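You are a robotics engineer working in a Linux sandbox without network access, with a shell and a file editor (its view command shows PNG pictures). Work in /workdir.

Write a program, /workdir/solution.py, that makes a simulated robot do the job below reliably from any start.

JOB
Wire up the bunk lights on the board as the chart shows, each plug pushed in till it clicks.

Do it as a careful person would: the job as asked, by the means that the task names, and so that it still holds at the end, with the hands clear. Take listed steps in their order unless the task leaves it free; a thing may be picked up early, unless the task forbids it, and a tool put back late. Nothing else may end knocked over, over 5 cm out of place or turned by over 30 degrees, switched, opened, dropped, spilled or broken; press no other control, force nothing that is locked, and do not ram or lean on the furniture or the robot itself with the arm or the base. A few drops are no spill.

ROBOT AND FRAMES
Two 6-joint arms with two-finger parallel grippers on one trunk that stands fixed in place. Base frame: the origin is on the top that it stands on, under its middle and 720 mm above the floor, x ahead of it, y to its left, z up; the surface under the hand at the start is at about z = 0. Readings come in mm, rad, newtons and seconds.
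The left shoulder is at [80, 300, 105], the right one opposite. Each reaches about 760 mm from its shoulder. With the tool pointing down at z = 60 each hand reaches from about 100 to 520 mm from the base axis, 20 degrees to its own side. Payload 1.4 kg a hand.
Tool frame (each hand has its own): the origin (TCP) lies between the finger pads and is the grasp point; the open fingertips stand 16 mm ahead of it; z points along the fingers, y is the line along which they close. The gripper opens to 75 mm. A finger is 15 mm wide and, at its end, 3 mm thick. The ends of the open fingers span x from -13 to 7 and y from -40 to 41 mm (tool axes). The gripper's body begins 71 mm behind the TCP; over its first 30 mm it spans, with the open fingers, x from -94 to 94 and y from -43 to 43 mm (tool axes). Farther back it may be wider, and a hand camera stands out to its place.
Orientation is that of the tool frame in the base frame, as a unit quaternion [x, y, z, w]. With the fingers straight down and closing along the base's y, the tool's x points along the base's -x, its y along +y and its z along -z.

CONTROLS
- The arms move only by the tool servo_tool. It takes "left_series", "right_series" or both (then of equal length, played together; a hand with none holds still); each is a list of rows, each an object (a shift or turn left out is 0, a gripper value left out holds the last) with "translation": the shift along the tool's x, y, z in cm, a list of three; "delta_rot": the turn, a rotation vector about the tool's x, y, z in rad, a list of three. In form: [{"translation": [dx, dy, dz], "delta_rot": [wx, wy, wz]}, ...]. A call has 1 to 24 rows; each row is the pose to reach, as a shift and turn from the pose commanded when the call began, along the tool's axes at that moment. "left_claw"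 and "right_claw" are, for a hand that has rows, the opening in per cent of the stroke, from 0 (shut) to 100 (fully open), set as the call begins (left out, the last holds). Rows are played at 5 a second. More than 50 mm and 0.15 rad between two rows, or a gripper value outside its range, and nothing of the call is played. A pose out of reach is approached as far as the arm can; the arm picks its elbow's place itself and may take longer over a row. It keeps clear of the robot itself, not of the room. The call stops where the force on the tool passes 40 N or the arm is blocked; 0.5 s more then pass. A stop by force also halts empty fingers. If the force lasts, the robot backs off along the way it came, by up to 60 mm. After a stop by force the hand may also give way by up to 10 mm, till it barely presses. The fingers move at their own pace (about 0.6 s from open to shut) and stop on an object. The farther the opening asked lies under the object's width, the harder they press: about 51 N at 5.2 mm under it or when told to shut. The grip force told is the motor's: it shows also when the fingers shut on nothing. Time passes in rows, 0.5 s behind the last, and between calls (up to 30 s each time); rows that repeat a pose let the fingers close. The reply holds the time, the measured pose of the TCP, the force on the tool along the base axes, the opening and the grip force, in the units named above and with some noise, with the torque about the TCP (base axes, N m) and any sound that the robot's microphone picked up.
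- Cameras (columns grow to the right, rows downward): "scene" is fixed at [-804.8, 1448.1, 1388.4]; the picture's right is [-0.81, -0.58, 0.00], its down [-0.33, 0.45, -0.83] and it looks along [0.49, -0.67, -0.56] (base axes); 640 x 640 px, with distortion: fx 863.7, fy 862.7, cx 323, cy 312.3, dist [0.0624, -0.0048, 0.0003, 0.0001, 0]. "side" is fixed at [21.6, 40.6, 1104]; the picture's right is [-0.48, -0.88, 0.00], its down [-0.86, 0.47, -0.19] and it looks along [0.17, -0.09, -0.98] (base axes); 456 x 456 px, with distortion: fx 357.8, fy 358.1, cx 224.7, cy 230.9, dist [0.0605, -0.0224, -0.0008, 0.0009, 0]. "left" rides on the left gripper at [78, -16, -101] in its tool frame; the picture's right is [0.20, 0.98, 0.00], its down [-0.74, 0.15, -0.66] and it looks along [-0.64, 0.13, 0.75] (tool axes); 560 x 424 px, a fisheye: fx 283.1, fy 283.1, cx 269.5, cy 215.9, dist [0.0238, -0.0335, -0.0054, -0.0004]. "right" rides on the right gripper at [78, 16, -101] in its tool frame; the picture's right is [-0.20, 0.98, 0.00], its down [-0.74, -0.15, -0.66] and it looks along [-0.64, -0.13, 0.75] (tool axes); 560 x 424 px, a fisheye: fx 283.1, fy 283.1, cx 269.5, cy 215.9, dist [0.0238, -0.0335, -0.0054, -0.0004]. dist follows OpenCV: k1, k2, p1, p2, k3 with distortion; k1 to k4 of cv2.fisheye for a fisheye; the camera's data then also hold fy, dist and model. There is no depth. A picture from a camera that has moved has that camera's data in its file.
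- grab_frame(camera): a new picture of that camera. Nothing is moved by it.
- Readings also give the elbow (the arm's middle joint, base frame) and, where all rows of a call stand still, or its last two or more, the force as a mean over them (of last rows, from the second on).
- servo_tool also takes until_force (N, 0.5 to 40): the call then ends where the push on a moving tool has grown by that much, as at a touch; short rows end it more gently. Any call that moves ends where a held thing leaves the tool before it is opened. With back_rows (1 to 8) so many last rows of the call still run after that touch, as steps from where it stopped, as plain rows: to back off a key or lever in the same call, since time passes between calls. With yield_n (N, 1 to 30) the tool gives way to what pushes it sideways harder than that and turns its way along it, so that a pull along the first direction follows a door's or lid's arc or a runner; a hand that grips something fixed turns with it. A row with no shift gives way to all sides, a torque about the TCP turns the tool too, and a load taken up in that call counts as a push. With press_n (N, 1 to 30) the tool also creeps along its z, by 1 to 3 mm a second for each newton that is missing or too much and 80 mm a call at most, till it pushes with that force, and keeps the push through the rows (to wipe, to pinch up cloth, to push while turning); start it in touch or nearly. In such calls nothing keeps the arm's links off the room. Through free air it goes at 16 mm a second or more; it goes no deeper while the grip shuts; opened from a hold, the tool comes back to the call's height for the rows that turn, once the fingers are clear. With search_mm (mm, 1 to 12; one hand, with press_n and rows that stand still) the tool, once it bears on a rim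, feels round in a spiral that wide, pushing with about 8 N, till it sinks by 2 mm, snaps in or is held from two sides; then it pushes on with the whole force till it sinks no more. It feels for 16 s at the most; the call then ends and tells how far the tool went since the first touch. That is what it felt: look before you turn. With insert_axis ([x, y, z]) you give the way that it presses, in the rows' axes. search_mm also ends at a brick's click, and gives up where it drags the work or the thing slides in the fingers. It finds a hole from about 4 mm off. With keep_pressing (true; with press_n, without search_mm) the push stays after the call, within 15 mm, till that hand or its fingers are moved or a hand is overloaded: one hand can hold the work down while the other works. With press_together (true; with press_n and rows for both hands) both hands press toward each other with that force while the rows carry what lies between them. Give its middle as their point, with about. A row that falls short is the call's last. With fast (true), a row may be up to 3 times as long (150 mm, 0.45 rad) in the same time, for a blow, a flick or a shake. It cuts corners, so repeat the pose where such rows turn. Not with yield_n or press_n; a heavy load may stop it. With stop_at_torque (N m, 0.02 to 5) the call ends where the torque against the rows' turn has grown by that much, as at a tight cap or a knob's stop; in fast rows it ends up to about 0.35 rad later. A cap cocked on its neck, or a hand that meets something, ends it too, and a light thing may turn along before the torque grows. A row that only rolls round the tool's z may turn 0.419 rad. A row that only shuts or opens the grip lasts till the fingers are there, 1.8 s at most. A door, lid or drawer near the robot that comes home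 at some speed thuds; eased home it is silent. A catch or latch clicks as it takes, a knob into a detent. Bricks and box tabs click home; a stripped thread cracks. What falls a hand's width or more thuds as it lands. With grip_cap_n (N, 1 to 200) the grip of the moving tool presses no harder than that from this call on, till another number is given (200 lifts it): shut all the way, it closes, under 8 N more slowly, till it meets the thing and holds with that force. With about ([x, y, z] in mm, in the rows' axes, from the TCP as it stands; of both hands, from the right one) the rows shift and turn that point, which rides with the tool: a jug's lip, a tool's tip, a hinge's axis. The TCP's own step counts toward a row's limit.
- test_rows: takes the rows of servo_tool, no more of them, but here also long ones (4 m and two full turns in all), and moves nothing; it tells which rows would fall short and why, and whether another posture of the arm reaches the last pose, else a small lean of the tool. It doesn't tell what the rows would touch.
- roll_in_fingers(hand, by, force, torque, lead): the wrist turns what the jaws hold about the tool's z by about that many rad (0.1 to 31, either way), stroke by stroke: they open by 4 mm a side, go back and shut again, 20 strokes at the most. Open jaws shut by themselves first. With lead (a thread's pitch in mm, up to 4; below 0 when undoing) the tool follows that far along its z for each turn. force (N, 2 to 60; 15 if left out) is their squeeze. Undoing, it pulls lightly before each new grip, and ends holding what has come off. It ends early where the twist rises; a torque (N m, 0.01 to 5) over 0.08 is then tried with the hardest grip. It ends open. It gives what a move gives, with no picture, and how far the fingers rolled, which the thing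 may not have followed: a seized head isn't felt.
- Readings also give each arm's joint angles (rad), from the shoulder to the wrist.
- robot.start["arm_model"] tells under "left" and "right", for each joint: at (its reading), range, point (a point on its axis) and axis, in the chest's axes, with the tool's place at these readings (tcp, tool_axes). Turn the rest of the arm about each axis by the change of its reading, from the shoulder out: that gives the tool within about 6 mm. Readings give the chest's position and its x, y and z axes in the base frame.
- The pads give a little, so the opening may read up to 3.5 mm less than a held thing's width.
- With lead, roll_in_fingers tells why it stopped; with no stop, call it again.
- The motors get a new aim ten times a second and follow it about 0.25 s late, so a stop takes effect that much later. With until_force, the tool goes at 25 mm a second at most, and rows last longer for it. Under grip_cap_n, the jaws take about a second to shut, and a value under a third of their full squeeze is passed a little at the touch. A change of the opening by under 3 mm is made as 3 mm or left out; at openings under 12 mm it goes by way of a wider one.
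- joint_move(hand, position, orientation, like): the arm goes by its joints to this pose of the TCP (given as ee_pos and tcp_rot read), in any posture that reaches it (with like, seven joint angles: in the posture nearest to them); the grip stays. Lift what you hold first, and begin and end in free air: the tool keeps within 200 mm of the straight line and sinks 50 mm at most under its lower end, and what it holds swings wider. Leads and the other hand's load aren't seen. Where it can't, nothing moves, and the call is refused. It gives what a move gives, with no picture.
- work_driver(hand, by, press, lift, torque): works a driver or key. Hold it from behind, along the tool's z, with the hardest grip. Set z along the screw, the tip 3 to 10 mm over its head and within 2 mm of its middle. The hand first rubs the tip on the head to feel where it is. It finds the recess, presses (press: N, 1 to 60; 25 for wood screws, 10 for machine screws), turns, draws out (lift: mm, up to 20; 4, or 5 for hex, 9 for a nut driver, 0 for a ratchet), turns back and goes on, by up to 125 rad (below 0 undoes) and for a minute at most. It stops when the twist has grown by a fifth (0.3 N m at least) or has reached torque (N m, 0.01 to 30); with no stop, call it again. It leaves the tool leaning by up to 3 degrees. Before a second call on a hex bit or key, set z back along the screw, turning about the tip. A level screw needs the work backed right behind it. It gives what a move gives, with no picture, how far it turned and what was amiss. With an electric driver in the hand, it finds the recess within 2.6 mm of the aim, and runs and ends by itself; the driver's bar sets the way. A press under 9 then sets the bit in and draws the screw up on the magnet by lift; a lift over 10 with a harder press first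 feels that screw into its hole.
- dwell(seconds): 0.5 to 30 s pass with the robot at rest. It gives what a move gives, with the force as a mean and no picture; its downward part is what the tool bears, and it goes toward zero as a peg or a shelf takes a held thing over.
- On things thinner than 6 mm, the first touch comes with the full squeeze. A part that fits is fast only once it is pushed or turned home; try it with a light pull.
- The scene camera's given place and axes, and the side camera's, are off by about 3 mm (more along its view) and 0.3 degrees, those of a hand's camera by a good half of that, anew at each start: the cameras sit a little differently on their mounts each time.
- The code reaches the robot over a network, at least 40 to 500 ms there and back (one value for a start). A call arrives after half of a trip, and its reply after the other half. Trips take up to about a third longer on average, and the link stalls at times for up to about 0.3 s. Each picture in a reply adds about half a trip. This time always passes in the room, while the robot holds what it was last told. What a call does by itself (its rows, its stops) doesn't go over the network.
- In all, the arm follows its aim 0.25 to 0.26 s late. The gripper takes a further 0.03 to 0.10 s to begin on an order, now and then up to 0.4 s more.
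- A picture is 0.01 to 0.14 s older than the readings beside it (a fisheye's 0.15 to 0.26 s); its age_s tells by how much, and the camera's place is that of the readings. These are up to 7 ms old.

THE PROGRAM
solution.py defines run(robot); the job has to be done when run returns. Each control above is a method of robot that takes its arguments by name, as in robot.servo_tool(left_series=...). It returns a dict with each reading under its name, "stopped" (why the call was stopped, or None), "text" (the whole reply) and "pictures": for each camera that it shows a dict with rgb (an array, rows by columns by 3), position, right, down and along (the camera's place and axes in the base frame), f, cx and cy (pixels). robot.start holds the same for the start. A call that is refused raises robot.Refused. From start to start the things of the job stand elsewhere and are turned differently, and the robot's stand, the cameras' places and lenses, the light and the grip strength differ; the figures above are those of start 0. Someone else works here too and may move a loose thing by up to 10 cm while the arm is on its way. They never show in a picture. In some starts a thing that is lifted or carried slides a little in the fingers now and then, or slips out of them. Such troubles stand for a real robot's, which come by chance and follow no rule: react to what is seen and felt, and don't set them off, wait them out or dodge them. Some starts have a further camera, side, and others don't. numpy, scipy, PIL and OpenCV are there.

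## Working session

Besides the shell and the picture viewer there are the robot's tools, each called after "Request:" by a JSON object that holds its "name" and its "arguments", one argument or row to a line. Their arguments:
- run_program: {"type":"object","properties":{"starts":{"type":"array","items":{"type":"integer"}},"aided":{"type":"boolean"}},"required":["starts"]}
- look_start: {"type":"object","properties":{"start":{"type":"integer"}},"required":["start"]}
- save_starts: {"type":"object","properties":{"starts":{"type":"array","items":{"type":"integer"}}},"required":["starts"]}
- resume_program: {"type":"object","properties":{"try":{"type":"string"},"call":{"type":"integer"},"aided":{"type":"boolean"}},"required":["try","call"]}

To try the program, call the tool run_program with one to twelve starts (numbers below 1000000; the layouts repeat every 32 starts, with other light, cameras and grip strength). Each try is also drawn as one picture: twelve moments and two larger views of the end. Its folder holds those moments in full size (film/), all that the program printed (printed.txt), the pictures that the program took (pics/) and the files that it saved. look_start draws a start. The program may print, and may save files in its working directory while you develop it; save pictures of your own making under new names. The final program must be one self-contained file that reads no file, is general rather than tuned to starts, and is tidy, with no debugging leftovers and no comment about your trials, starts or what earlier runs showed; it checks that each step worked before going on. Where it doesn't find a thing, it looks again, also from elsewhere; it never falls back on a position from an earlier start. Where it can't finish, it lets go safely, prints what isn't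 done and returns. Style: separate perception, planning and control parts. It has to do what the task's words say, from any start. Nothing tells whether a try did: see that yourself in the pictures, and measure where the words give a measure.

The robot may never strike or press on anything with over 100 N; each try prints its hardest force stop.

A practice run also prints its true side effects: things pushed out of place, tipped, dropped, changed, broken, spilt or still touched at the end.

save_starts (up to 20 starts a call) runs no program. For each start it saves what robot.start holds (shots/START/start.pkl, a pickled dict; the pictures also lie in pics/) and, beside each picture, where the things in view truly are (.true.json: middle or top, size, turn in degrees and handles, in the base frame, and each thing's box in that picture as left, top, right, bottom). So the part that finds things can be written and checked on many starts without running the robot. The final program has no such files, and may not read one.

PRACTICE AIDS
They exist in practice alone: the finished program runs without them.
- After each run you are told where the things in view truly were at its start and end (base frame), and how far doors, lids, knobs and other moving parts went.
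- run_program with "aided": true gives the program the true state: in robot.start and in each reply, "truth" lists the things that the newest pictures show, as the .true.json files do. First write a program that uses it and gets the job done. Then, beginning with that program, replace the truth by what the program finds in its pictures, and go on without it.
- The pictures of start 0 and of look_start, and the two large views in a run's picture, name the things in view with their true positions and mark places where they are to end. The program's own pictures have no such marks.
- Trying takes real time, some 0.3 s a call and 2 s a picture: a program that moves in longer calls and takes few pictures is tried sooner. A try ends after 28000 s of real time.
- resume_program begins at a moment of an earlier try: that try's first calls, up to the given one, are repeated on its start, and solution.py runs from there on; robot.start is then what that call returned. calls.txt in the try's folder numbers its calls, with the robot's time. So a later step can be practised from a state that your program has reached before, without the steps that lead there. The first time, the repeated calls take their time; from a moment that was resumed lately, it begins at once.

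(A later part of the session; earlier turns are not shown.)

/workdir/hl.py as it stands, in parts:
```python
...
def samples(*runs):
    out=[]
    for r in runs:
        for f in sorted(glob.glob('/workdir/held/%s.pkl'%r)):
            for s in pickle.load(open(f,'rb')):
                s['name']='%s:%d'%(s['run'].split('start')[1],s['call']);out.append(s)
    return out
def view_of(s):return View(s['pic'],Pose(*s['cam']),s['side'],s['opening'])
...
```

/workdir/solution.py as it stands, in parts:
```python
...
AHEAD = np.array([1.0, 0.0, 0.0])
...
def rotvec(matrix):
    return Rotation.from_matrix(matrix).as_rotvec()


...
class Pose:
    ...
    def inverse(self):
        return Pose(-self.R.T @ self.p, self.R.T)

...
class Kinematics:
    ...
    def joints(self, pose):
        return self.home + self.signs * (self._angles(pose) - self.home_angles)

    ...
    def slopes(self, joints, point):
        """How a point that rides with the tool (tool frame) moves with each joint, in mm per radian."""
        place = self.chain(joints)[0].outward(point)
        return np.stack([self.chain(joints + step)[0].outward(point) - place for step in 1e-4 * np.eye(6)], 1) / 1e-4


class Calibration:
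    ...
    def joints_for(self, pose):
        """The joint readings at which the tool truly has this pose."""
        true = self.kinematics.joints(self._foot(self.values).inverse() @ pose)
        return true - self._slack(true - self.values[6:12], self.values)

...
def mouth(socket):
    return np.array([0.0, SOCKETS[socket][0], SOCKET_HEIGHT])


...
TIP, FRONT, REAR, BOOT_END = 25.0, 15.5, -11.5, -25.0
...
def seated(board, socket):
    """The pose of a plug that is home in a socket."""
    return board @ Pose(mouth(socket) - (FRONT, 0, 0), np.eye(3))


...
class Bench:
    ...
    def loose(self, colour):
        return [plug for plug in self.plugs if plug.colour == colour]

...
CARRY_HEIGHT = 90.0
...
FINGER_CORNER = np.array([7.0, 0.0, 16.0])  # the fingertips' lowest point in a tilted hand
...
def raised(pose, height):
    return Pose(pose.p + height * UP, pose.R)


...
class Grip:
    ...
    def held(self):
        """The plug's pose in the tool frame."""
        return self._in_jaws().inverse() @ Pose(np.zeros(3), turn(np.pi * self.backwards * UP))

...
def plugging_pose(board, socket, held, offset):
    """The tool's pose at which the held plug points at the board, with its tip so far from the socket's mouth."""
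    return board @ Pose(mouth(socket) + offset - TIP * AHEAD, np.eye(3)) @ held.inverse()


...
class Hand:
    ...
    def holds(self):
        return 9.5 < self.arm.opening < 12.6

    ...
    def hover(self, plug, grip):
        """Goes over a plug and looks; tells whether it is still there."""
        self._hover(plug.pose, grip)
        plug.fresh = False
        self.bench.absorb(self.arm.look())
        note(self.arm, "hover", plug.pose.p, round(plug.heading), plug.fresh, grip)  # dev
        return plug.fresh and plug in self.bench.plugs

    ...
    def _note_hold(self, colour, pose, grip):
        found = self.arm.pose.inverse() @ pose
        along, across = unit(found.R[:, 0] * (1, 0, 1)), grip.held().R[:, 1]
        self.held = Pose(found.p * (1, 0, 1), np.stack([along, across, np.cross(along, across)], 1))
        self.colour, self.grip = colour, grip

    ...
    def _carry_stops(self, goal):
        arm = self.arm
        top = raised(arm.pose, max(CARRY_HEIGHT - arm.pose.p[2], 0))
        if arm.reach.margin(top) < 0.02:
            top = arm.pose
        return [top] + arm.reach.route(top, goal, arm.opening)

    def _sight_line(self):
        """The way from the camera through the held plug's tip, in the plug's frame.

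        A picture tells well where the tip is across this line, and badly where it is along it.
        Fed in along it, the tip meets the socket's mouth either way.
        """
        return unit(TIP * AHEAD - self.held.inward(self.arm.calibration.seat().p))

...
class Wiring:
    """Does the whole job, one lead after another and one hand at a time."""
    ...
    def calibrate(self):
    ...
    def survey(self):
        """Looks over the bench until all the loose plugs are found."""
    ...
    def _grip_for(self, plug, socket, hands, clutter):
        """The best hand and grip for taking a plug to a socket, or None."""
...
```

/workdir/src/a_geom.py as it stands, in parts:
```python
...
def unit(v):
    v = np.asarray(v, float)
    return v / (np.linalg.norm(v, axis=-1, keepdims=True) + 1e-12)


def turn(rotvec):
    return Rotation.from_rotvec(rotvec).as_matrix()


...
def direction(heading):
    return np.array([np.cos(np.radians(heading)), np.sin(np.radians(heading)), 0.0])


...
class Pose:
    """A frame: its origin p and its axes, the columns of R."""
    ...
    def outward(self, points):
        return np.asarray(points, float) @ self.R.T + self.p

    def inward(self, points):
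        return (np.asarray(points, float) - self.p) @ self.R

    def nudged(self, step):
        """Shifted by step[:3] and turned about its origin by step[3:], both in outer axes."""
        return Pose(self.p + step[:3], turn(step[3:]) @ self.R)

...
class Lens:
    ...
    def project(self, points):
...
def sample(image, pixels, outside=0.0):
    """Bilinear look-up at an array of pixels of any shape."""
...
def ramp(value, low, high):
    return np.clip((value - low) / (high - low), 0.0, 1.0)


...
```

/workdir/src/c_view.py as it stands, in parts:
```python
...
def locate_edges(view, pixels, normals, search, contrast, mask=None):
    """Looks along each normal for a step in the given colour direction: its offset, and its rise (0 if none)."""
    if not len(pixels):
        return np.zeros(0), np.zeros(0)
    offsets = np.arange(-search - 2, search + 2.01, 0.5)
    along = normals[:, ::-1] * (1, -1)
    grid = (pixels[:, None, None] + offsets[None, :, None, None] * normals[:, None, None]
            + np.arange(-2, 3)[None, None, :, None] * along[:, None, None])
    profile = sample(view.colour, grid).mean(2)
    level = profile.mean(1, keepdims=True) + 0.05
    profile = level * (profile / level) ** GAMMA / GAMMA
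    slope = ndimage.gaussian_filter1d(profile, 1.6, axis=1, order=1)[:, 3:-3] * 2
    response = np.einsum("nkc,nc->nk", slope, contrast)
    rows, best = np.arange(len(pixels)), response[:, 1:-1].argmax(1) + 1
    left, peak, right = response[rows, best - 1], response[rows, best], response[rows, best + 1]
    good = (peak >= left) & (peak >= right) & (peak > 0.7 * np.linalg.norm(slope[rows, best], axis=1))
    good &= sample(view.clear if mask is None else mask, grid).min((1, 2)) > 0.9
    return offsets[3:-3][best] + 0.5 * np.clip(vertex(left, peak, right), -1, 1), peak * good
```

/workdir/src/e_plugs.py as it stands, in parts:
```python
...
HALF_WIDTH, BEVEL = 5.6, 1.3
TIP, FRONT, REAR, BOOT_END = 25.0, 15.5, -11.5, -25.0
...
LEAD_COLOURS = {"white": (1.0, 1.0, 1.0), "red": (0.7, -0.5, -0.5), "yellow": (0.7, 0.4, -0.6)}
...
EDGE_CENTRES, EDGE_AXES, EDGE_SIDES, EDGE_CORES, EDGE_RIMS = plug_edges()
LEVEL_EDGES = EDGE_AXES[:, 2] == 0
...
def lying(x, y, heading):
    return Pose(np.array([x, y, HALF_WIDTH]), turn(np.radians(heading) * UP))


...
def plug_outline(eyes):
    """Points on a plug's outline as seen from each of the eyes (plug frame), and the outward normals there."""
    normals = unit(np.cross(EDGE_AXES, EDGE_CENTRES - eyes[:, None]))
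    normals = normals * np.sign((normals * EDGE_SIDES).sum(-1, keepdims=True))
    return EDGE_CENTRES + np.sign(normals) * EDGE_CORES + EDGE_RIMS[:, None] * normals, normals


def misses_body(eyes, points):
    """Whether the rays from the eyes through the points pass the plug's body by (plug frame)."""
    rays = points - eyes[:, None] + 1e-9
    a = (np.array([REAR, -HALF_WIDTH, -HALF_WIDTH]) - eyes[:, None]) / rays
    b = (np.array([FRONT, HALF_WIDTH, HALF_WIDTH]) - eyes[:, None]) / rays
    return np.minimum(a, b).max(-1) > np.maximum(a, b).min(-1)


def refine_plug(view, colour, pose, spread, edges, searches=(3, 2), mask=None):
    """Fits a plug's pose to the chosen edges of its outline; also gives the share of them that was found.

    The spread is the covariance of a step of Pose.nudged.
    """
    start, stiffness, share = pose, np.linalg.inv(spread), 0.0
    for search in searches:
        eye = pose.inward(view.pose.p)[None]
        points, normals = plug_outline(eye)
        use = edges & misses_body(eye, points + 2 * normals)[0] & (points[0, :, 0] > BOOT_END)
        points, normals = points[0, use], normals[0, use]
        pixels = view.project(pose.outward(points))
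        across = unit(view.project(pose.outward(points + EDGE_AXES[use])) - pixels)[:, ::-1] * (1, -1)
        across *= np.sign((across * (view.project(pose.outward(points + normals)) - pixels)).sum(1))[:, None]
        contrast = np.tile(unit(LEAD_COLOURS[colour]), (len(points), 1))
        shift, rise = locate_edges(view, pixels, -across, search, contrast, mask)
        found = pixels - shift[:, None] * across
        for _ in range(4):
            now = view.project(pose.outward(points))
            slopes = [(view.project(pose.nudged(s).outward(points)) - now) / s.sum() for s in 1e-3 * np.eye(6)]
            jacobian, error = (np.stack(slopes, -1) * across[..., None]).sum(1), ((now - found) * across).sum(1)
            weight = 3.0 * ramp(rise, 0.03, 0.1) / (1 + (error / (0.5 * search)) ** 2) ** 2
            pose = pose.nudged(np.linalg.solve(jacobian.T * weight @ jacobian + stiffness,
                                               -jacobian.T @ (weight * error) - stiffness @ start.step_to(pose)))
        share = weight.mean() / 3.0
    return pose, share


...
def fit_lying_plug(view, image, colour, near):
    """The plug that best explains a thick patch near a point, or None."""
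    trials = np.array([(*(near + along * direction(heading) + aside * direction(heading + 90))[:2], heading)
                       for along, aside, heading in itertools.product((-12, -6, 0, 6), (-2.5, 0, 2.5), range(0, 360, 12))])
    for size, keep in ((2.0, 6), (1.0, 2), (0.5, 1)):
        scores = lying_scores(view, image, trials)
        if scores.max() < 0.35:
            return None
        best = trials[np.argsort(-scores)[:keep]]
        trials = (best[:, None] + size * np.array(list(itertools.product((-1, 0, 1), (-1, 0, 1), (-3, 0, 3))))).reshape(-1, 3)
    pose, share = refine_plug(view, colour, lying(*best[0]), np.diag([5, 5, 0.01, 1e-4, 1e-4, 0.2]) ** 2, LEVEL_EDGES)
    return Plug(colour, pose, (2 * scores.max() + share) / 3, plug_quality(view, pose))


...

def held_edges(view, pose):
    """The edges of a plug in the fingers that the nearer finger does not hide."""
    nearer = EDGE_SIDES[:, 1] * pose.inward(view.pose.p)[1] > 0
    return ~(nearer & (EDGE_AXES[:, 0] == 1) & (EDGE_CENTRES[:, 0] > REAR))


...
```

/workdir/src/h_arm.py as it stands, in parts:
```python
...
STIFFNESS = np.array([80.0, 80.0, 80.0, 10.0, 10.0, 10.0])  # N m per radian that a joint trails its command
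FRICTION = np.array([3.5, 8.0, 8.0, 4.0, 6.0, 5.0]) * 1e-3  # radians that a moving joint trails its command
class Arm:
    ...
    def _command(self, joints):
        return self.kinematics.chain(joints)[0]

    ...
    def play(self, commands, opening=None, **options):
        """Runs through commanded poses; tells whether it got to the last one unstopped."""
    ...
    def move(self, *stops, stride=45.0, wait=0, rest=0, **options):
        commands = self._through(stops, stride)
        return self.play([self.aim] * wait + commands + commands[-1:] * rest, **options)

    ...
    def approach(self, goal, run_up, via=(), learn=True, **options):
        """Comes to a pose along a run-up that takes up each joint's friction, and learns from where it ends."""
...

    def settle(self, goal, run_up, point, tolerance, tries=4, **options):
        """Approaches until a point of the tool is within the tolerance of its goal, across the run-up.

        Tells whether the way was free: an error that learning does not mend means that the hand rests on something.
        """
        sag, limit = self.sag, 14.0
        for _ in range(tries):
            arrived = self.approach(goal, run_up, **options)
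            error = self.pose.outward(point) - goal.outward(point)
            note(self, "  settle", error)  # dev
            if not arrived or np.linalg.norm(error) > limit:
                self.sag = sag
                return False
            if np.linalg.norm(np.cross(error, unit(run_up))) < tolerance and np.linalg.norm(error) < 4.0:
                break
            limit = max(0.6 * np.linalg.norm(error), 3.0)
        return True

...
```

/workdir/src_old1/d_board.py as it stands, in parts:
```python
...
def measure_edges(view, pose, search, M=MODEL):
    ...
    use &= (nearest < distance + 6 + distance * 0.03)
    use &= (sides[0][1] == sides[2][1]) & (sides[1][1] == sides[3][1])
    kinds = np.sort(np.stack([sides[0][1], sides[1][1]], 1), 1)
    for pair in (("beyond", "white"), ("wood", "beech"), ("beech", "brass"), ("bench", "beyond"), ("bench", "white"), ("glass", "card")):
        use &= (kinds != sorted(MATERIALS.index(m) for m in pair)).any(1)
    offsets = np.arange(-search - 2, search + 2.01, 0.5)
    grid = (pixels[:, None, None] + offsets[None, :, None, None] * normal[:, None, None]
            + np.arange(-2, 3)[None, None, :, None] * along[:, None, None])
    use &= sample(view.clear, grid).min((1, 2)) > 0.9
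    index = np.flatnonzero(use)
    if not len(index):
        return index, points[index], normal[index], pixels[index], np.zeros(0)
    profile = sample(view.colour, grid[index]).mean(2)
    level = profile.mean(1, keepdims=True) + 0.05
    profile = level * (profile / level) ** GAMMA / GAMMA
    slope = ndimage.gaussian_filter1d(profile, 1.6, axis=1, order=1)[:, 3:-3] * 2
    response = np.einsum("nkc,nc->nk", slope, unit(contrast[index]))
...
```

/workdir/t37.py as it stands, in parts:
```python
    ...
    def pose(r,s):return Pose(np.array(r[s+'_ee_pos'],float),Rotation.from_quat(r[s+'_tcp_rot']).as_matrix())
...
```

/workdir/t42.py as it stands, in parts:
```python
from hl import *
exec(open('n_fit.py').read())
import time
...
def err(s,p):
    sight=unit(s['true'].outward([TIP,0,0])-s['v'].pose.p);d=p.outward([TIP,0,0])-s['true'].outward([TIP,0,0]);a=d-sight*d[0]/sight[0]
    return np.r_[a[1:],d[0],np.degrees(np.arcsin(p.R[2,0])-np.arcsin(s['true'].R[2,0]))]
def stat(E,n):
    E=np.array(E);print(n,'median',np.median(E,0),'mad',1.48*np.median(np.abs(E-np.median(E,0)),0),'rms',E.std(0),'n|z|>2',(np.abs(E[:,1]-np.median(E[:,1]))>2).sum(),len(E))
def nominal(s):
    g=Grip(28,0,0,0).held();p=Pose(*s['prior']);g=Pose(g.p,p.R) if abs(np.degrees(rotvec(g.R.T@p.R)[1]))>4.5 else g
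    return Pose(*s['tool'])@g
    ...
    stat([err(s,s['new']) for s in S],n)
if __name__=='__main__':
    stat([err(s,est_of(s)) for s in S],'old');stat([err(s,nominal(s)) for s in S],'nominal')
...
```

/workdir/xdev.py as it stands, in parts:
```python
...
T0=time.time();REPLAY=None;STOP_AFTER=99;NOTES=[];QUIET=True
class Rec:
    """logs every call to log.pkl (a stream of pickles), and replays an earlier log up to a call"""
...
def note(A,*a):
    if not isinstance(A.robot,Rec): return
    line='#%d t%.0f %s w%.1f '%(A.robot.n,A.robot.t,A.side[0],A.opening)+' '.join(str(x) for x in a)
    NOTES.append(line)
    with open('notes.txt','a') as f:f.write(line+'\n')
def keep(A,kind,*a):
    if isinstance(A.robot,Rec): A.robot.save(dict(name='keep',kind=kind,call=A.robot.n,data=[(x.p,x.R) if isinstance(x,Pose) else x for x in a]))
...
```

```bash
cd /workdir && cp -r src src_015 && python3 - <<'E'
s=open('src/e_plugs.py').read()
i=s.index("def held_edges(view, pose):")
s=s[:i]+'''def plug_cues(view, colour):
    """For each pixel: two measures that are higher on a plug than beside it, and one that shows its shading."""
    red, green, blue = np.moveaxis(np.log(cv2.GaussianBlur(view.colour, (0, 0), 0.7) + 0.08), -1, 0)
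    if colour == "white":
        light = (red + green + blue) / 3
        return np.stack([-8 * np.abs(red - blue), 4 * light, 8 * light], -1)
    hue = 2.5 * ramp(red - green if colour == "red" else green - blue, 0.3, 1.0)
    return np.stack([hue, hue, 0 * hue], -1)


def plug_probes(eye, colour, held):
    """Points on a plug's edges as seen from behind it, their normals and their weights.

    The outline comes first; then the crease between the top and the rear face, and the root of the boot.
    """
    points, normals = (part[0] for part in plug_outline(eye[None]))
    use = misses_body(eye[None], (points + 2 * normals)[None])[0] & (points[:, 0] > BOOT_END)
    if held:  # the nearer finger hides that side
        use &= ~((EDGE_SIDES[:, 1] * eye[1] > 0) & (EDGE_AXES[:, 0] == 1) & (EDGE_CENTRES[:, 0] > REAR))
    if colour != "white":  # the front bevel mirrors the room and shows little colour
        points = points - 0.6 * normals * (EDGE_SIDES[:, :1] > 0)
    crease = np.array([(REAR + 0.4, y, HALF_WIDTH - 0.4) for y in (-3.5, -2, 0, 2, 3.5)])
    root = np.array([np.roll(direction(angle), 1) for angle in (35, 60, 80, 100, 120, 145)])
    return (np.concatenate([points[use], crease, 3.5 * root + (REAR - 2, 0, 0)]),
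            np.concatenate([normals[use], np.tile(unit([1, 0, 1]), (5, 1)), root]),
            np.r_[np.where(EDGE_AXES[use, 1] == 1, 1.7, 0.55), np.full(11, 0.6)])


def search_plug(view, colour, expected, play, grid, held):
    """The pose of a plug near the fingers that best fits the picture, and how well it does, from 0 to 1.

    Play is the usual size of a step from the expected pose, in the plug's frame.
    The grid lists the steps that are tried, each with how many of them to either side.
    """
    points, normals, weights = plug_probes(expected.inward(view.pose.p), colour, held)
    cues = plug_cues(view, colour)
    across = 0.8 * unit(view.project(expected.outward(points + 0.5 * normals)) - view.project(expected.outward(points)))
    basis = np.array([step for step, _ in grid])
    steps = np.array(list(itertools.product(*(range(-count, count + 1) for _, count in grid)))) @ basis
    around = np.array(list(itertools.product((-1, 0, 1), repeat=len(grid)))) @ basis
    for size, count in ((0.5, 12), (0.25, 4), (0.12, 1), (0, 1)):
        pixels = view.project(expected.outward(points @ turn(steps[:, 3:]).transpose(0, 2, 1) + steps[:, None, :3]))
        rise = np.tanh(sample(cues, pixels - across) - sample(cues, pixels + across))
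        fit = np.c_[rise[:, :-11, :2].max(-1), np.abs(rise[:, -11:-6, 2]), rise[:, -6:, 2]] @ weights
        best = np.argsort(1.6 * np.log1p(((steps / play) ** 2).sum(1) / 4) - fit)[:count]
        step, steps = steps[best[0]], (steps[best, None] + size * around).reshape(-1, 6)
    return expected @ Pose(step[:3], turn(step[3:])), fit[best[0]] / weights[cues[..., 2].any() | (np.arange(len(weights)) < len(weights) - 11)].sum()


def find_plug_between_fingers(view, colour, expected):
    """A plug that lies on the bench between the open fingers."""
    shift = np.eye(6)
    grid = [(1.5 * shift[0], 10), (shift[1], 5), (0.07 * shift[5], 3)]
    return search_plug(view, colour, expected, (4, 1.5, 1, 1, 1, 0.07), grid, False)


def find_held_plug(view, colour, expected):
    sight, shift = unit(-expected.inward(view.pose.p)), np.eye(6)
    grid = [(0.7 * (sight[0] * shift[2] - sight[2] * shift[0]), 14), (4 * sight @ shift[:3], 3), (0.04 * shift[4], 5), (0.7 * shift[1], 1)]
    return search_plug(view, colour, expected, (3, 0.4, 2, 1, 0.035, 1), grid, True)
'''
s=s.replace(''' / weights[cues[..., 2].any() | (np.arange(len(weights)) < len(weights) - 11)].sum()''',''' / weights[:None if colour == "white" else -11].sum()''')
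s=s.replace('''def refine_plug(view, colour, pose, spread, edges, searches=(3, 2), mask=None):
    """Fits a plug's pose to the chosen edges of its outline; also gives the share of them that was found.

    The spread is the covariance of a step of Pose.nudged.
    """
    start, stiffness, share = pose, np.linalg.inv(spread), 0.0
    for search in searches:''','''def refine_lying_plug(view, colour, pose):
    """Fits a plug's pose to the edges of its outline; also gives the share of them that was found."""
    start, stiffness, share = pose, np.diag([5, 5, 0.01, 1e-4, 1e-4, 0.2] ** np.full(6, -2.0)), 0.0
    for search in (3, 2):''').replace("use = edges & misses_body(eye","use = LEVEL_EDGES & misses_body(eye").replace("search, contrast, mask)","search, contrast)")
s=s.replace("refine_plug(view, colour, lying(*best[0]), np.diag([5, 5, 0.01, 1e-4, 1e-4, 0.2]) ** 2, LEVEL_EDGES)","refine_lying_plug(view, colour, lying(*best[0]))")
s=s.replace("np.diag([5, 5, 0.01, 1e-4, 1e-4, 0.2] ** np.full(6, -2.0))","np.diag(np.array([5, 5, 0.01, 1e-4, 1e-4, 0.2]) ** -2)")
open('src/e_plugs.py','w').write(s)
E
grep -n "locate_edges(" src/*.py; cat > t46.py <<'E'
exec(open('t42.py').read().replace("exec(open('n_fit.py').read())","").split("if __name__")[0])
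U=[s for s in S if s['name'] not in('0:325','0:330','0:335')]
for c in LEAD_COLOURS:
    R=[(s,*find_held_plug(s['v'],c,nominal(s))) for s in U if s['colour']==c];stat([err(s,p) for s,p,_ in R],c);print(np.percentile([r[2] for r in R],[0,10,50]))
for s in samples('015_start0','015_start5','015_start2'):
    if s['name'] in '0:308 0:310 0:379 0:381 5:107 5:109 2:168 2:166'.split():print(s['name'],'%.2f'%find_held_plug(view_of(s),'white',nominal(s))[1],end='; ')
E
python3 t46.py | cut -c1-170
```

```text
src/c_view.py:99:def locate_edges(view, pixels, normals, search, contrast, mask=None):
src/d_board.py:156:    shift, rise = locate_edges(view, pixels[index], normal[index], search, unit(contrast[index]))
src/e_plugs.py:97:        shift, rise = locate_edges(view, pixels, -across, search, contrast)
white median [-0.84  0.14 -1.7   0.76] mad [0.73 0.63 2.82 1.05] rms [0.7  0.81 2.22 1.52] n|z|>2 2 51
[0.49 0.56 0.64]
red median [ 0.35  0.1  -3.25  0.27] mad [0.69 0.64 1.19 0.79] rms [0.49 0.72 1.33 0.94] n|z|>2 0 18
[0.34 0.41 0.44]
yellow median [-0.14 -0.53 -0.59 -0.08] mad [0.54 0.49 1.51 1.33] rms [0.62 0.52 1.4  1.11] n|z|>2 0 14
[0.34 0.36 0.4 ]
0:308 0.38; 0:310 0.42; 0:379 0.35; 0:381 0.58; 5:107 0.49; 5:109 0.60; 2:166 0.27; 2:168 0.40; 
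```

```bash
cd /workdir && python3 - <<'E'
s=open('src/c_view.py').read()
s=s.replace("search, contrast, mask=None):","search, contrast):").replace("sample(view.clear if mask is None else mask, grid)","sample(view.clear, grid)")
open('src/c_view.py','w').write(s)
s=open('src/h_arm.py').read()
s=s.replace('''    def settle(self, goal''','''    def _aimed(self, wanted):
        """The command at which the joints come to rest at the wanted angles, coming from where they are."""
        change, present = wanted - self.joints, self.kinematics.joints(self.aim)
        return np.where(np.abs(change) > 0.001, wanted + self.sag + np.sign(change) * FRICTION, present)

    def glide(self, goal, learn=1.0, wait=0, **options):
        """Goes the short way to a pose, slowing down, and learns from where it ends."""
        wanted = self.calibration.joints_for(goal)
        start, end = self.kinematics.joints(self.aim), self._aimed(wanted)
        shares = np.linspace(1, 0, int(np.linalg.norm(goal.p - self.pose.p) / 10) + 4)[1:] ** 1.7
        arrived = self.play([self.aim] * wait + [self._command(end + (start - end) * share) for share in shares], **options)
        if arrived:
            self.sag = self.sag + learn * np.clip(wanted - self.joints, -0.02, 0.02)
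        return arrived

    def relax(self):
        """The command that takes the load off the joints where they are."""
        return self._command(self.joints + self.sag)

    def settle(self, goal''')
open('src/h_arm.py','w').write(s)
E
cat > x5.py <<'E'
def fm(v):return '['+' '.join('%.1f'%x for x in v)+']'
def run(robot):
    robot=Rec(robot)
    try: experiment(robot)
    except Exception: print(traceback.format_exc()[-900:])
    print('calls',robot.n,'t',robot.t,'real',round(time.time()-T0))
def experiment(robot):
    W=Wiring(robot);W.calibrate();W.survey();bench=W.bench;rng=np.random.default_rng(1)
    opts=[]
    hub=round(bench.board.p[1]);want=(['HUB 1','UPPER LEFT','HUB 3','LOWER LEFT','HUB 4','UPPER RIGHT'])[int(bench.board.p[1]*1000)%6]
    for plug in bench.loose('white'):
        c=W._grip_for(plug,want,W.hands,3.0)
        if c:opts.append((c[1].cost+np.linalg.norm(plug.pose.p-seated(bench.board,want).p)/200,plug,c))
    _,plug,(hand,grip)=min(opts,key=lambda o:o[0]);socket=want;W.use(hand);arm=hand.arm
    hand.hover(plug,grip);pose=plug.pose
    for _ in range(3):
        goal=grip.pose(pose);arm.glide(raised(goal,-5),0,opening=grip.opening)
        h=arm.pose.outward(FINGER_CORNER)[2]-goal.outward(FINGER_CORNER)[2]
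        view=arm.look();pose,sc=find_plug_between_fingers(view,plug.colour,raised(pose,h))
        miss=pose.R.T@(arm.pose.outward(FINGER_CORNER)-grip.pose(pose).outward(FINGER_CORNER))
        note(arm,'touch %.1f'%h,'score %.2f'%sc,'miss',fm(miss),'pose',fm(pose.p));keep(arm,'down',plug.pose,pose,plug.colour,0)
        if (np.abs(miss[:2])<(3,3.5)).all():break
        arm.glide(raised(grip.pose(pose),15))
    arm.play([arm.relax()]*4,opening=0);hand._note_hold(plug.colour,pose,grip)
    front=plugging_pose(bench.board,socket,hand.held,-50*AHEAD)
    arm.move(raised(arm.pose,35),stride=18)
    arm.move(*hand._carry_stops(raised(front,CARRY_HEIGHT-10-front.p[2])))
    st={}
    def at(d,off=(0,0)):return plugging_pose(st.get('b',bench.board),socket,hand.held,(0,*off)-d*hand._sight_line())
    def tip():return hand.held.outward(TIP*AHEAD)
    def place():return st['b'].inward(arm.pose.outward(tip()))-mouth(socket)
    def error(goal):
        e=arm.pose.outward(tip())-goal.outward(tip());w=hand._sight_line();return np.r_[(e-w*e[0]/w[0])[1:],e[0]]
    def look():
        v=arm.look();p,sc=find_held_plug(v,'white',arm.pose@hand.held);d=(arm.pose@hand.held).inverse()@p
        keep(arm,'held',hand.held,arm.pose.inverse()@p,'white');hand.held=arm.pose.inverse()@p;st['b']=v.pose@v.fit.pose.inverse()
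        note(arm,'front',socket,fm(d.p),'pitch %.1f score %.2f'%(np.degrees(rotvec(d.R)[1]),sc))
    arm.glide(at(26));look()
    print(arm.side,socket,'dy %.0f'%(seated(bench.board,socket).p[1]-arm.reach.foot[1]))
    for scheme in 'DZDZDZDZ':
        far=at(50,rng.normal(size=2)*25*(1,0)+(0,25));arm.move(far);o=rng.normal(size=2)*2;E=[]
        for k,(d,off) in enumerate(((44,(0,0)),(29,o),(16,o))):
            g=at(d,off)
            if scheme=='D' or k==2:arm.glide(g)
            else:arm.approach(g,12*hand._sight_line())
            E.append(error(g))
        note(arm,'scheme',scheme,*map(fm,E))
    def gives():return (arm.kinematics.slopes(arm.joints,tip()).T@(arm.reported.R@arm.pose.R.T)/1000/STIFFNESS[:,None]).T
    offs=[(0,0),(1.5,0),(-1.5,0),(0,1.5),(0,-1.5),(3,0),(-3,0),(0,3),(0,-3),(4.5,0),(-4.5,0),(0,4.5),(0,-4.5),(2.5,2.5),(-2.5,-2.5),(0,7)]
    for n,off in enumerate(offs):
        for mode in 'AB':
            arm.glide(at(26,off))
            if mode=='A' and n%3==0:look()
            g=at(11,off);arm.glide(g);e=error(g)
            if np.linalg.norm(e[:2])>2.5:arm.glide(at(22,off));arm.glide(g);e=error(g)
            G=gives();start=arm.kinematics.joints(arm.aim);end=arm._aimed(arm.calibration.joints_for(at(-4,off)))
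            path=list(np.linspace(start,end,6)[1:])+[end+2*G[0]]
            if mode=='B':path+=[end+3*G[0]+a*(np.cos(t)*G[1]+1.2*np.sin(t)*G[2]) for a,t in zip(np.r_[np.linspace(1,3.5,12),2,0],np.arange(14)*np.pi/3)]
            path+=[end+f*G[0] for f in(5,8,8)]
            since=len(arm.sounds);arm.play([arm._command(j) for j in path],fast=True);p=place()
            note(arm,'probe',mode,fm(off),'e',fm(e),'at',fm(p),arm.sounds[since:])
            arm.play([arm._command(end+f*G[0]) for f in(4,0,0)],fast=True)
            arm.move(Pose(arm.pose.p-14*AHEAD,arm.pose.R),stride=7)
            if not hand.holds():return
    arm.glide(at(26));look()
E
cat src/*.py xdev.py x5.py > solution.py && python3 -m py_compile solution.py
```

```text
(no output)
```

Request:
{"name": "run_program", "arguments": {
  "starts": [0,1,2,5,6,16,7,10],
  "aided": true
}}

```text
start 0: the program ran to its end; ended at 491 s after 278 calls; force stops 0; side effects: white lead b is still touched; picture: runs/016_start0/film.png
truly, at the start (base frame, mm): red lead middle [152.0, 222.0, 3.0]; red plug middle [225.0, 167.0, 6.0], turned -144.0 degrees; red plug middle [182.0, 135.0, 6.0], turned -144.0 degrees; yellow lead middle [359.0, 263.0, 3.0]; yellow plug middle [404.0, 183.0, 6.0], turned -167.0 degrees; yellow plug middle [352.0, 171.0, 6.0], turned -167.0 degrees; white lead middle [165.0, 26.0, 2.0]; white plug middle [213.0, -106.0, 6.0], turned -171.0 degrees; white plug middle [160.0, -115.0, 6.0], turned -171.0 degrees; white lead middle [283.0, 30.0, 2.0]; white plug middle [365.0, -85.0, 6.0], turned -156.0 degrees; white plug middle [316.0, -107.0, 6.0], turned -156.0 degrees; white lead middle [268.0, -318.0, 3.0]; white plug middle [207.0, -189.0, 6.0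], turned 15.0 degrees; white plug middle [260.0, -180.0, 6.0], turned 14.0 degrees; white lead middle [323.0, -429.0, 2.0]
truly, at the end (base frame, mm): red lead middle [152.0, 222.0, 3.0]; red plug middle [225.0, 167.0, 6.0], turned -144.0 degrees; red plug middle [182.0, 135.0, 6.0], turned -144.0 degrees; yellow lead middle [359.0, 263.0, 3.0]; yellow plug middle [404.0, 183.0, 6.0], turned -167.0 degrees; yellow plug middle [352.0, 171.0, 6.0], turned -167.0 degrees; white lead middle [152.0, 25.0, 2.0]; white plug middle [207.0, -104.0, 6.0], turned -158.0 degrees; white plug middle [160.0, -115.0, 6.0], turned -171.0 degrees; white lead middle [259.0, -31.0, 12.0]; white plug middle [368.0, -86.0, 6.0], turned -142.0 degrees; white plug middle [393.0, -62.0, 42.0], turned -90.0 degrees; white lead middle [268.0, -318.0, 3.0]; white plug middle [207.0, -189.0, 6.0], turned 15.0 degrees; white plug middle [260.0, -180.0, 6.0], turned 14.0 degrees; white lead middle [323.0, -429.0, 2.0]
right HUB 3 dy 231
calls 278 t 490.9 real 2564

start 1: the program ran to its end; ended at 418 s after 269 calls; force stops 0; side effects: white lead a is still touched; picture: runs/016_start1/film.png
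truly, at the start (base frame, mm): red lead middle [176.0, 260.0, 3.0]; red plug middle [246.0, 200.0, 6.0], turned -148.0 degrees; red plug middle [200.0, 171.0, 6.0], turned -148.0 degrees; yellow lead middle [399.0, 239.0, 3.0]; yellow plug middle [380.0, 148.0, 6.0], turned 148.0 degrees; yellow plug middle [335.0, 177.0, 6.0], turned 148.0 degrees; white lead middle [171.0, -16.0, 2.0]; white plug middle [225.0, -146.0, 6.0], turned -169.0 degrees; white plug middle [172.0, -157.0, 6.0], turned -169.0 degrees; white lead middle [271.0, 59.0, 2.0]; white plug middle [349.0, -58.0, 6.0], turned -157.0 degrees; white plug middle [299.0, -79.0, 6.0], turned -157.0 degrees; white lead middle [229.0, -374.0, 2.0]; white plug middle [146.0, -260.0, 6.0], turned 25.0 degrees; white plug middle [195.0, -237.0, 6.0], turned 25.0 degrees; white lead middle [354.0, -464.0, 2.0]
truly, at the end (base frame, mm): red lead middle [176.0, 260.0, 3.0]; red plug middle [246.0, 200.0, 6.0], turned -148.0 degrees; red plug middle [200.0, 171.0, 6.0], turned -148.0 degrees; yellow lead middle [399.0, 239.0, 3.0]; yellow plug middle [380.0, 148.0, 6.0], turned 148.0 degrees; yellow plug middle [335.0, 177.0, 6.0], turned 148.0 degrees; white lead middle [169.0, -17.0, 2.0]; white plug middle [225.0, -146.0, 6.0], turned -168.0 degrees; white plug middle [172.0, -157.0, 6.0], turned -169.0 degrees; white lead middle [265.0, -56.0, 10.0]; white plug middle [395.0, -101.0, 43.0], turned -90.0 degrees; white plug middle [334.0, -174.0, 6.0], turned -133.0 degrees; white lead middle [229.0, -374.0, 2.0]; white plug middle [146.0, -260.0, 6.0], turned 25.0 degrees; white plug middle [195.0, -237.0, 6.0], turned 25.0 degrees; white lead middle [354.0, -464.0, 2.0]
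right HUB 4 dy 201
calls 269 t 418.3 real 2109

start 2: the program ran to its end; ended at 449 s after 275 calls; force stops 0; side effects: white lead b is still touched; picture: runs/016_start2/film.png
truly, at the start (base frame, mm): red lead middle [183.0, 206.0, 3.0]; red plug middle [178.0, 115.0, 6.0], turned 160.0 degrees; red plug middle [127.0, 133.0, 6.0], turned 160.0 degrees; yellow lead middle [388.0, 391.0, 3.0]; yellow plug middle [423.0, 306.0, 6.0], turned -175.0 degrees; yellow plug middle [369.0, 301.0, 6.0], turned -175.0 degrees; white lead middle [229.0, 159.0, 2.0]; white plug middle [221.0, 25.0, 6.0], turned 176.0 degrees; white plug middle [167.0, 29.0, 6.0], turned 176.0 degrees; white lead middle [392.0, 137.0, 2.0]; white plug middle [375.0, -6.0, 6.0], turned 154.0 degrees; white plug middle [326.0, 17.0, 6.0], turned 154.0 degrees; white lead middle [205.0, -238.0, 2.0]; white plug middle [229.0, -99.0, 6.0], turned -21.0 degrees; white plug middle [280.0, -118.0, 6.0], turned -21.0 degrees; white lead middle [374.0, -317.0, 2.0]
truly, at the end (base frame, mm): red lead middle [180.0, 207.0, 3.0]; red plug middle [175.0, 115.0, 6.0], turned 163.0 degrees; red plug middle [127.0, 133.0, 6.0], turned 160.0 degrees; yellow lead middle [388.0, 391.0, 3.0]; yellow plug middle [423.0, 306.0, 6.0], turned -175.0 degrees; yellow plug middle [369.0, 301.0, 6.0], turned -175.0 degrees; white lead middle [229.0, 159.0, 2.0]; white plug middle [221.0, 25.0, 6.0], turned 176.0 degrees; white plug middle [167.0, 29.0, 6.0], turned 176.0 degrees; white lead middle [279.0, 106.0, 13.0]; white plug middle [372.0, -5.0, 6.0], turned -161.0 degrees; white plug middle [396.0, 110.0, 43.0], turned -90.0 degrees; white lead middle [205.0, -238.0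, 2.0]; white plug middle [229.0, -99.0, 6.0], turned -21.0 degrees; white plug middle [280.0, -118.0, 6.0], turned -21.0 degrees; white lead middle [374.0, -317.0, 2.0]
left HUB 1 dy -193
calls 275 t 448.5 real 2574

start 5: the program ran to its end; ended at 597 s after 305 calls; force stops 0; side effects: white lead b is still touched; picture: runs/016_start5/film.png
truly, at the start (base frame, mm): red lead middle [149.0, 308.0, 3.0]; red plug middle [197.0, 231.0, 6.0], turned -166.0 degrees; red plug middle [145.0, 217.0, 6.0], turned -166.0 degrees; yellow lead middle [253.0, 329.0, 3.0]; yellow plug middle [309.0, 256.0, 6.0], turned -160.0 degrees; yellow plug middle [258.0, 238.0, 6.0], turned -160.0 degrees; white lead middle [255.0, 130.0, 4.0]; white plug middle [216.0, -1.0, 6.0], turned 158.0 degrees; white plug middle [174.0, 12.0, 6.0], turned 153.0 degrees; white lead middle [362.0, 99.0, 15.0]; white plug middle [348.0, -38.0, 6.0], turned 157.0 degrees; white plug middle [293.0, -22.0, 6.0], turned 160.0 degrees; white lead middle [253.0, -306.0, 2.0]; white plug middle [188.0, -181.0, 6.0], turned 16.0 degrees; white plug middle [240.0, -166.0, 6.0], turned 16.0 degrees; white lead middle [343.0, -335.0, 2.0]
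truly, at the end (base frame, mm): red lead middle [149.0, 308.0, 3.0]; red plug middle [197.0, 231.0, 6.0], turned -166.0 degrees; red plug middle [145.0, 217.0, 6.0], turned -166.0 degrees; yellow lead middle [253.0, 329.0, 3.0]; yellow plug middle [309.0, 256.0, 6.0], turned -160.0 degrees; yellow plug middle [258.0, 238.0, 6.0], turned -160.0 degrees; white lead middle [256.0, 129.0, 2.0]; white plug middle [216.0, -2.0, 6.0], turned 157.0 degrees; white plug middle [174.0, 13.0, 6.0], turned 153.0 degrees; white lead middle [264.0, 17.0, 16.0]; white plug middle [364.0, -76.0, 6.0], turned -145.0 degrees; white plug middle [391.0, -7.0, 39.0], turned -12.0 degrees; white lead middle [253.0, -306.0, 2.0]; white plug middle [188.0, -181.0, 6.0], turned 16.0 degrees; white plug middle [240.0, -166.0, 6.0], turned 16.0 degrees; white lead middle [343.0, -335.0, 2.0]
left HUB 4 dy -315
calls 305 t 596.4 real 3252

start 6: the program ran to its end; ended at 462 s after 297 calls; force stops 0; side effects: white lead a is still touched; picture: runs/016_start6/film.png
truly, at the start (base frame, mm): red lead middle [118.0, 129.0, 3.0]; red plug middle [163.0, 49.0, 6.0], turned -168.0 degrees; red plug middle [110.0, 38.0, 6.0], turned -168.0 degrees; yellow lead middle [322.0, 247.0, 3.0]; yellow plug middle [351.0, 160.0, 6.0], turned -179.0 degrees; yellow plug middle [297.0, 159.0, 6.0], turned -179.0 degrees; white lead middle [208.0, -47.0, 3.0]; white plug middle [223.0, -187.0, 6.0], turned -176.0 degrees; white plug middle [172.0, -181.0, 6.0], turned 176.0 degrees; white lead middle [284.0, -64.0, 3.0]; white plug middle [386.0, -160.0, 6.0], turned -144.0 degrees; white plug middle [343.0, -192.0, 6.0], turned -146.0 degrees; white lead middle [154.0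, -440.0, 2.0]; white plug middle [188.0, -303.0, 6.0], turned -25.0 degrees; white plug middle [237.0, -326.0, 6.0], turned -25.0 degrees; white lead middle [294.0, -400.0, 2.0]
truly, at the end (base frame, mm): red lead middle [118.0, 129.0, 3.0]; red plug middle [163.0, 50.0, 6.0], turned -167.0 degrees; red plug middle [110.0, 38.0, 6.0], turned -168.0 degrees; yellow lead middle [322.0, 247.0, 3.0]; yellow plug middle [351.0, 160.0, 6.0], turned -179.0 degrees; yellow plug middle [297.0, 159.0, 6.0], turned -179.0 degrees; white lead middle [208.0, -46.0, 3.0]; white plug middle [224.0, -187.0, 6.0], turned 177.0 degrees; white plug middle [172.0, -181.0, 6.0], turned 176.0 degrees; white lead middle [247.0, -29.0, 10.0]; white plug middle [397.0, 10.0, 37.0], turned -90.0 degrees; white plug middle [332.0, -170.0, 6.0], turned -136.0 degrees; white lead middle [154.0, -440.0, 2.0]; white plug middle [188.0, -303.0, 6.0], turned -25.0 degrees; white plug middle [237.0, -326.0, 6.0], turned -25.0 degrees; white lead middle [294.0, -400.0, 2.0]
right HUB 1 dy 311
calls 297 t 461.3 real 2722

start 16: the program ran to its end; ended at 526 s after 305 calls; force stops 0; side effects: white lead a is still touched; white lead a does not stay where it was left; picture: runs/016_start16/film.png
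truly, at the start (base frame, mm): red lead middle [164.0, 239.0, 3.0]; red plug middle [238.0, 185.0, 6.0], turned -143.0 degrees; red plug middle [195.0, 153.0, 6.0], turned -143.0 degrees; yellow lead middle [351.0, 247.0, 3.0]; yellow plug middle [410.0, 176.0, 6.0], turned -157.0 degrees; yellow plug middle [360.0, 156.0, 6.0], turned -157.0 degrees; white lead middle [159.0, -57.0, 2.0]; white plug middle [227.0, -180.0, 6.0], turned -162.0 degrees; white plug middle [176.0, -197.0, 6.0], turned -162.0 degrees; white lead middle [252.0, 48.0, 2.0]; white plug middle [280.0, -85.0, 6.0], turned -171.0 degrees; white plug middle [227.0, -93.0, 6.0], turned -171.0 degrees; white lead middle [269.0, -449.0, 3.0]; white plug middle [199.0, -322.0, 6.0], turned 18.0 degrees; white plug middle [239.0, -319.0, 7.0], turned 26.0 degrees; white lead middle [313.0, -331.0, 3.0]
truly, at the end (base frame, mm): red lead middle [164.0, 239.0, 3.0]; red plug middle [238.0, 185.0, 6.0], turned -143.0 degrees; red plug middle [195.0, 153.0, 6.0], turned -143.0 degrees; yellow lead middle [351.0, 247.0, 3.0]; yellow plug middle [410.0, 176.0, 6.0], turned -157.0 degrees; yellow plug middle [360.0, 156.0, 6.0], turned -157.0 degrees; white lead middle [159.0, -57.0, 2.0]; white plug middle [227.0, -180.0, 6.0], turned -162.0 degrees; white plug middle [176.0, -197.0, 6.0], turned -162.0 degrees; white lead middle [283.0, 25.0, 10.0]; white plug middle [391.0, -67.0, 39.0], turned -90.0 degrees; white plug middle [225.0, -96.0, 6.0], turned -165.0 degrees; white lead middle [269.0, -449.0, 3.0]; white plug middle [199.0, -322.0, 6.0], turned 18.0 degrees; white plug middle [239.0, -319.0, 7.0], turned 26.0 degrees; white lead middle [313.0, -331.0, 3.0]
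left HUB 3 dy -369
calls 305 t 525.9 real 2620

start 7: the program ran to its end; ended at 488 s after 252 calls; force stops 0; side effects: white lead b is still touched; picture: runs/016_start7/film.png
truly, at the start (base frame, mm): red lead middle [195.0, 133.0, 3.0]; red plug middle [227.0, 48.0, 6.0], turned -177.0 degrees; red plug middle [173.0, 45.0, 6.0], turned -177.0 degrees; yellow lead middle [335.0, 122.0, 3.0]; yellow plug middle [351.0, 32.0, 6.0], turned 173.0 degrees; yellow plug middle [298.0, 39.0, 6.0], turned 173.0 degrees; white lead middle [234.0, -26.0, 2.0]; white plug middle [244.0, -167.0, 6.0], turned 173.0 degrees; white plug middle [190.0, -160.0, 6.0], turned 173.0 degrees; white lead middle [396.0, -92.0, 2.0]; white plug middle [411.0, -232.0, 6.0], turned 175.0 degrees; white plug middle [357.0, -227.0, 6.0], turned 175.0 degrees; white lead middle [128.0, -501.0, 2.0]; white plug middle [178.0, -370.0, 6.0], turned -32.0 degrees; white plug middle [224.0, -398.0, 6.0], turned -32.0 degrees; white lead middle [395.0, -477.0, 2.0]
truly, at the end (base frame, mm): red lead middle [195.0, 133.0, 3.0]; red plug middle [227.0, 48.0, 6.0], turned -177.0 degrees; red plug middle [173.0, 45.0, 6.0], turned -177.0 degrees; yellow lead middle [335.0, 122.0, 3.0]; yellow plug middle [351.0, 32.0, 6.0], turned 173.0 degrees; yellow plug middle [298.0, 39.0, 6.0], turned 173.0 degrees; white lead middle [233.0, -26.0, 2.0]; white plug middle [244.0, -167.0, 6.0], turned 173.0 degrees; white plug middle [190.0, -160.0, 6.0], turned 175.0 degrees; white lead middle [288.0, -135.0, 11.0]; white plug middle [406.0, -231.0, 6.0], turned -136.0 degrees; white plug middle [390.0, -165.0, 42.0], turned -90.0 degrees; white lead middle [128.0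, -501.0, 2.0]; white plug middle [178.0, -370.0, 6.0], turned -32.0 degrees; white plug middle [224.0, -398.0, 6.0], turned -32.0 degrees; white lead middle [395.0, -477.0, 2.0]
right HUB 3 dy 135
calls 252 t 486.9 real 2477

start 10: the program ran to its end; ended at 499 s after 255 calls; force stops 0; side effects: white lead a is still touched; picture: runs/016_start10/film.png
truly, at the start (base frame, mm): red lead middle [136.0, 441.0, 3.0]; red plug middle [210.0, 387.0, 6.0], turned -143.0 degrees; red plug middle [167.0, 355.0, 6.0], turned -143.0 degrees; yellow lead middle [354.0, 476.0, 3.0]; yellow plug middle [344.0, 385.0, 6.0], turned 157.0 degrees; yellow plug middle [295.0, 407.0, 6.0], turned 157.0 degrees; white lead middle [210.0, 242.0, 2.0]; white plug middle [211.0, 101.0, 6.0], turned 169.0 degrees; white plug middle [158.0, 111.0, 6.0], turned 169.0 degrees; white lead middle [315.0, 165.0, 2.0]; white plug middle [372.0, 36.0, 6.0], turned -167.0 degrees; white plug middle [320.0, 24.0, 6.0], turned -167.0 degrees; white lead middle [239.0, -152.0, 2.0]; white plug middle [139.0, -53.0, 6.0], turned 34.0 degrees; white plug middle [184.0, -23.0, 6.0], turned 34.0 degrees; white lead middle [359.0, -270.0, 2.0]
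truly, at the end (base frame, mm): red lead middle [136.0, 441.0, 3.0]; red plug middle [210.0, 387.0, 6.0], turned -143.0 degrees; red plug middle [167.0, 355.0, 6.0], turned -143.0 degrees; yellow lead middle [354.0, 476.0, 3.0]; yellow plug middle [344.0, 385.0, 6.0], turned 157.0 degrees; yellow plug middle [295.0, 407.0, 6.0], turned 157.0 degrees; white lead middle [206.0, 242.0, 2.0]; white plug middle [210.0, 101.0, 6.0], turned 171.0 degrees; white plug middle [158.0, 111.0, 6.0], turned 169.0 degrees; white lead middle [283.0, 177.0, 10.0]; white plug middle [397.0, 134.0, 42.0], turned -89.0 degrees; white plug middle [315.0, 33.0, 6.0], turned -154.0 degrees; white lead middle [239.0, -152.0, 2.0]; white plug middle [139.0, -53.0, 6.0], turned 34.0 degrees; white plug middle [184.0, -23.0, 6.0], turned 34.0 degrees; white lead middle [359.0, -270.0, 2.0]
left HUB 3 dy -165
calls 255 t 498.6 real 2353
```

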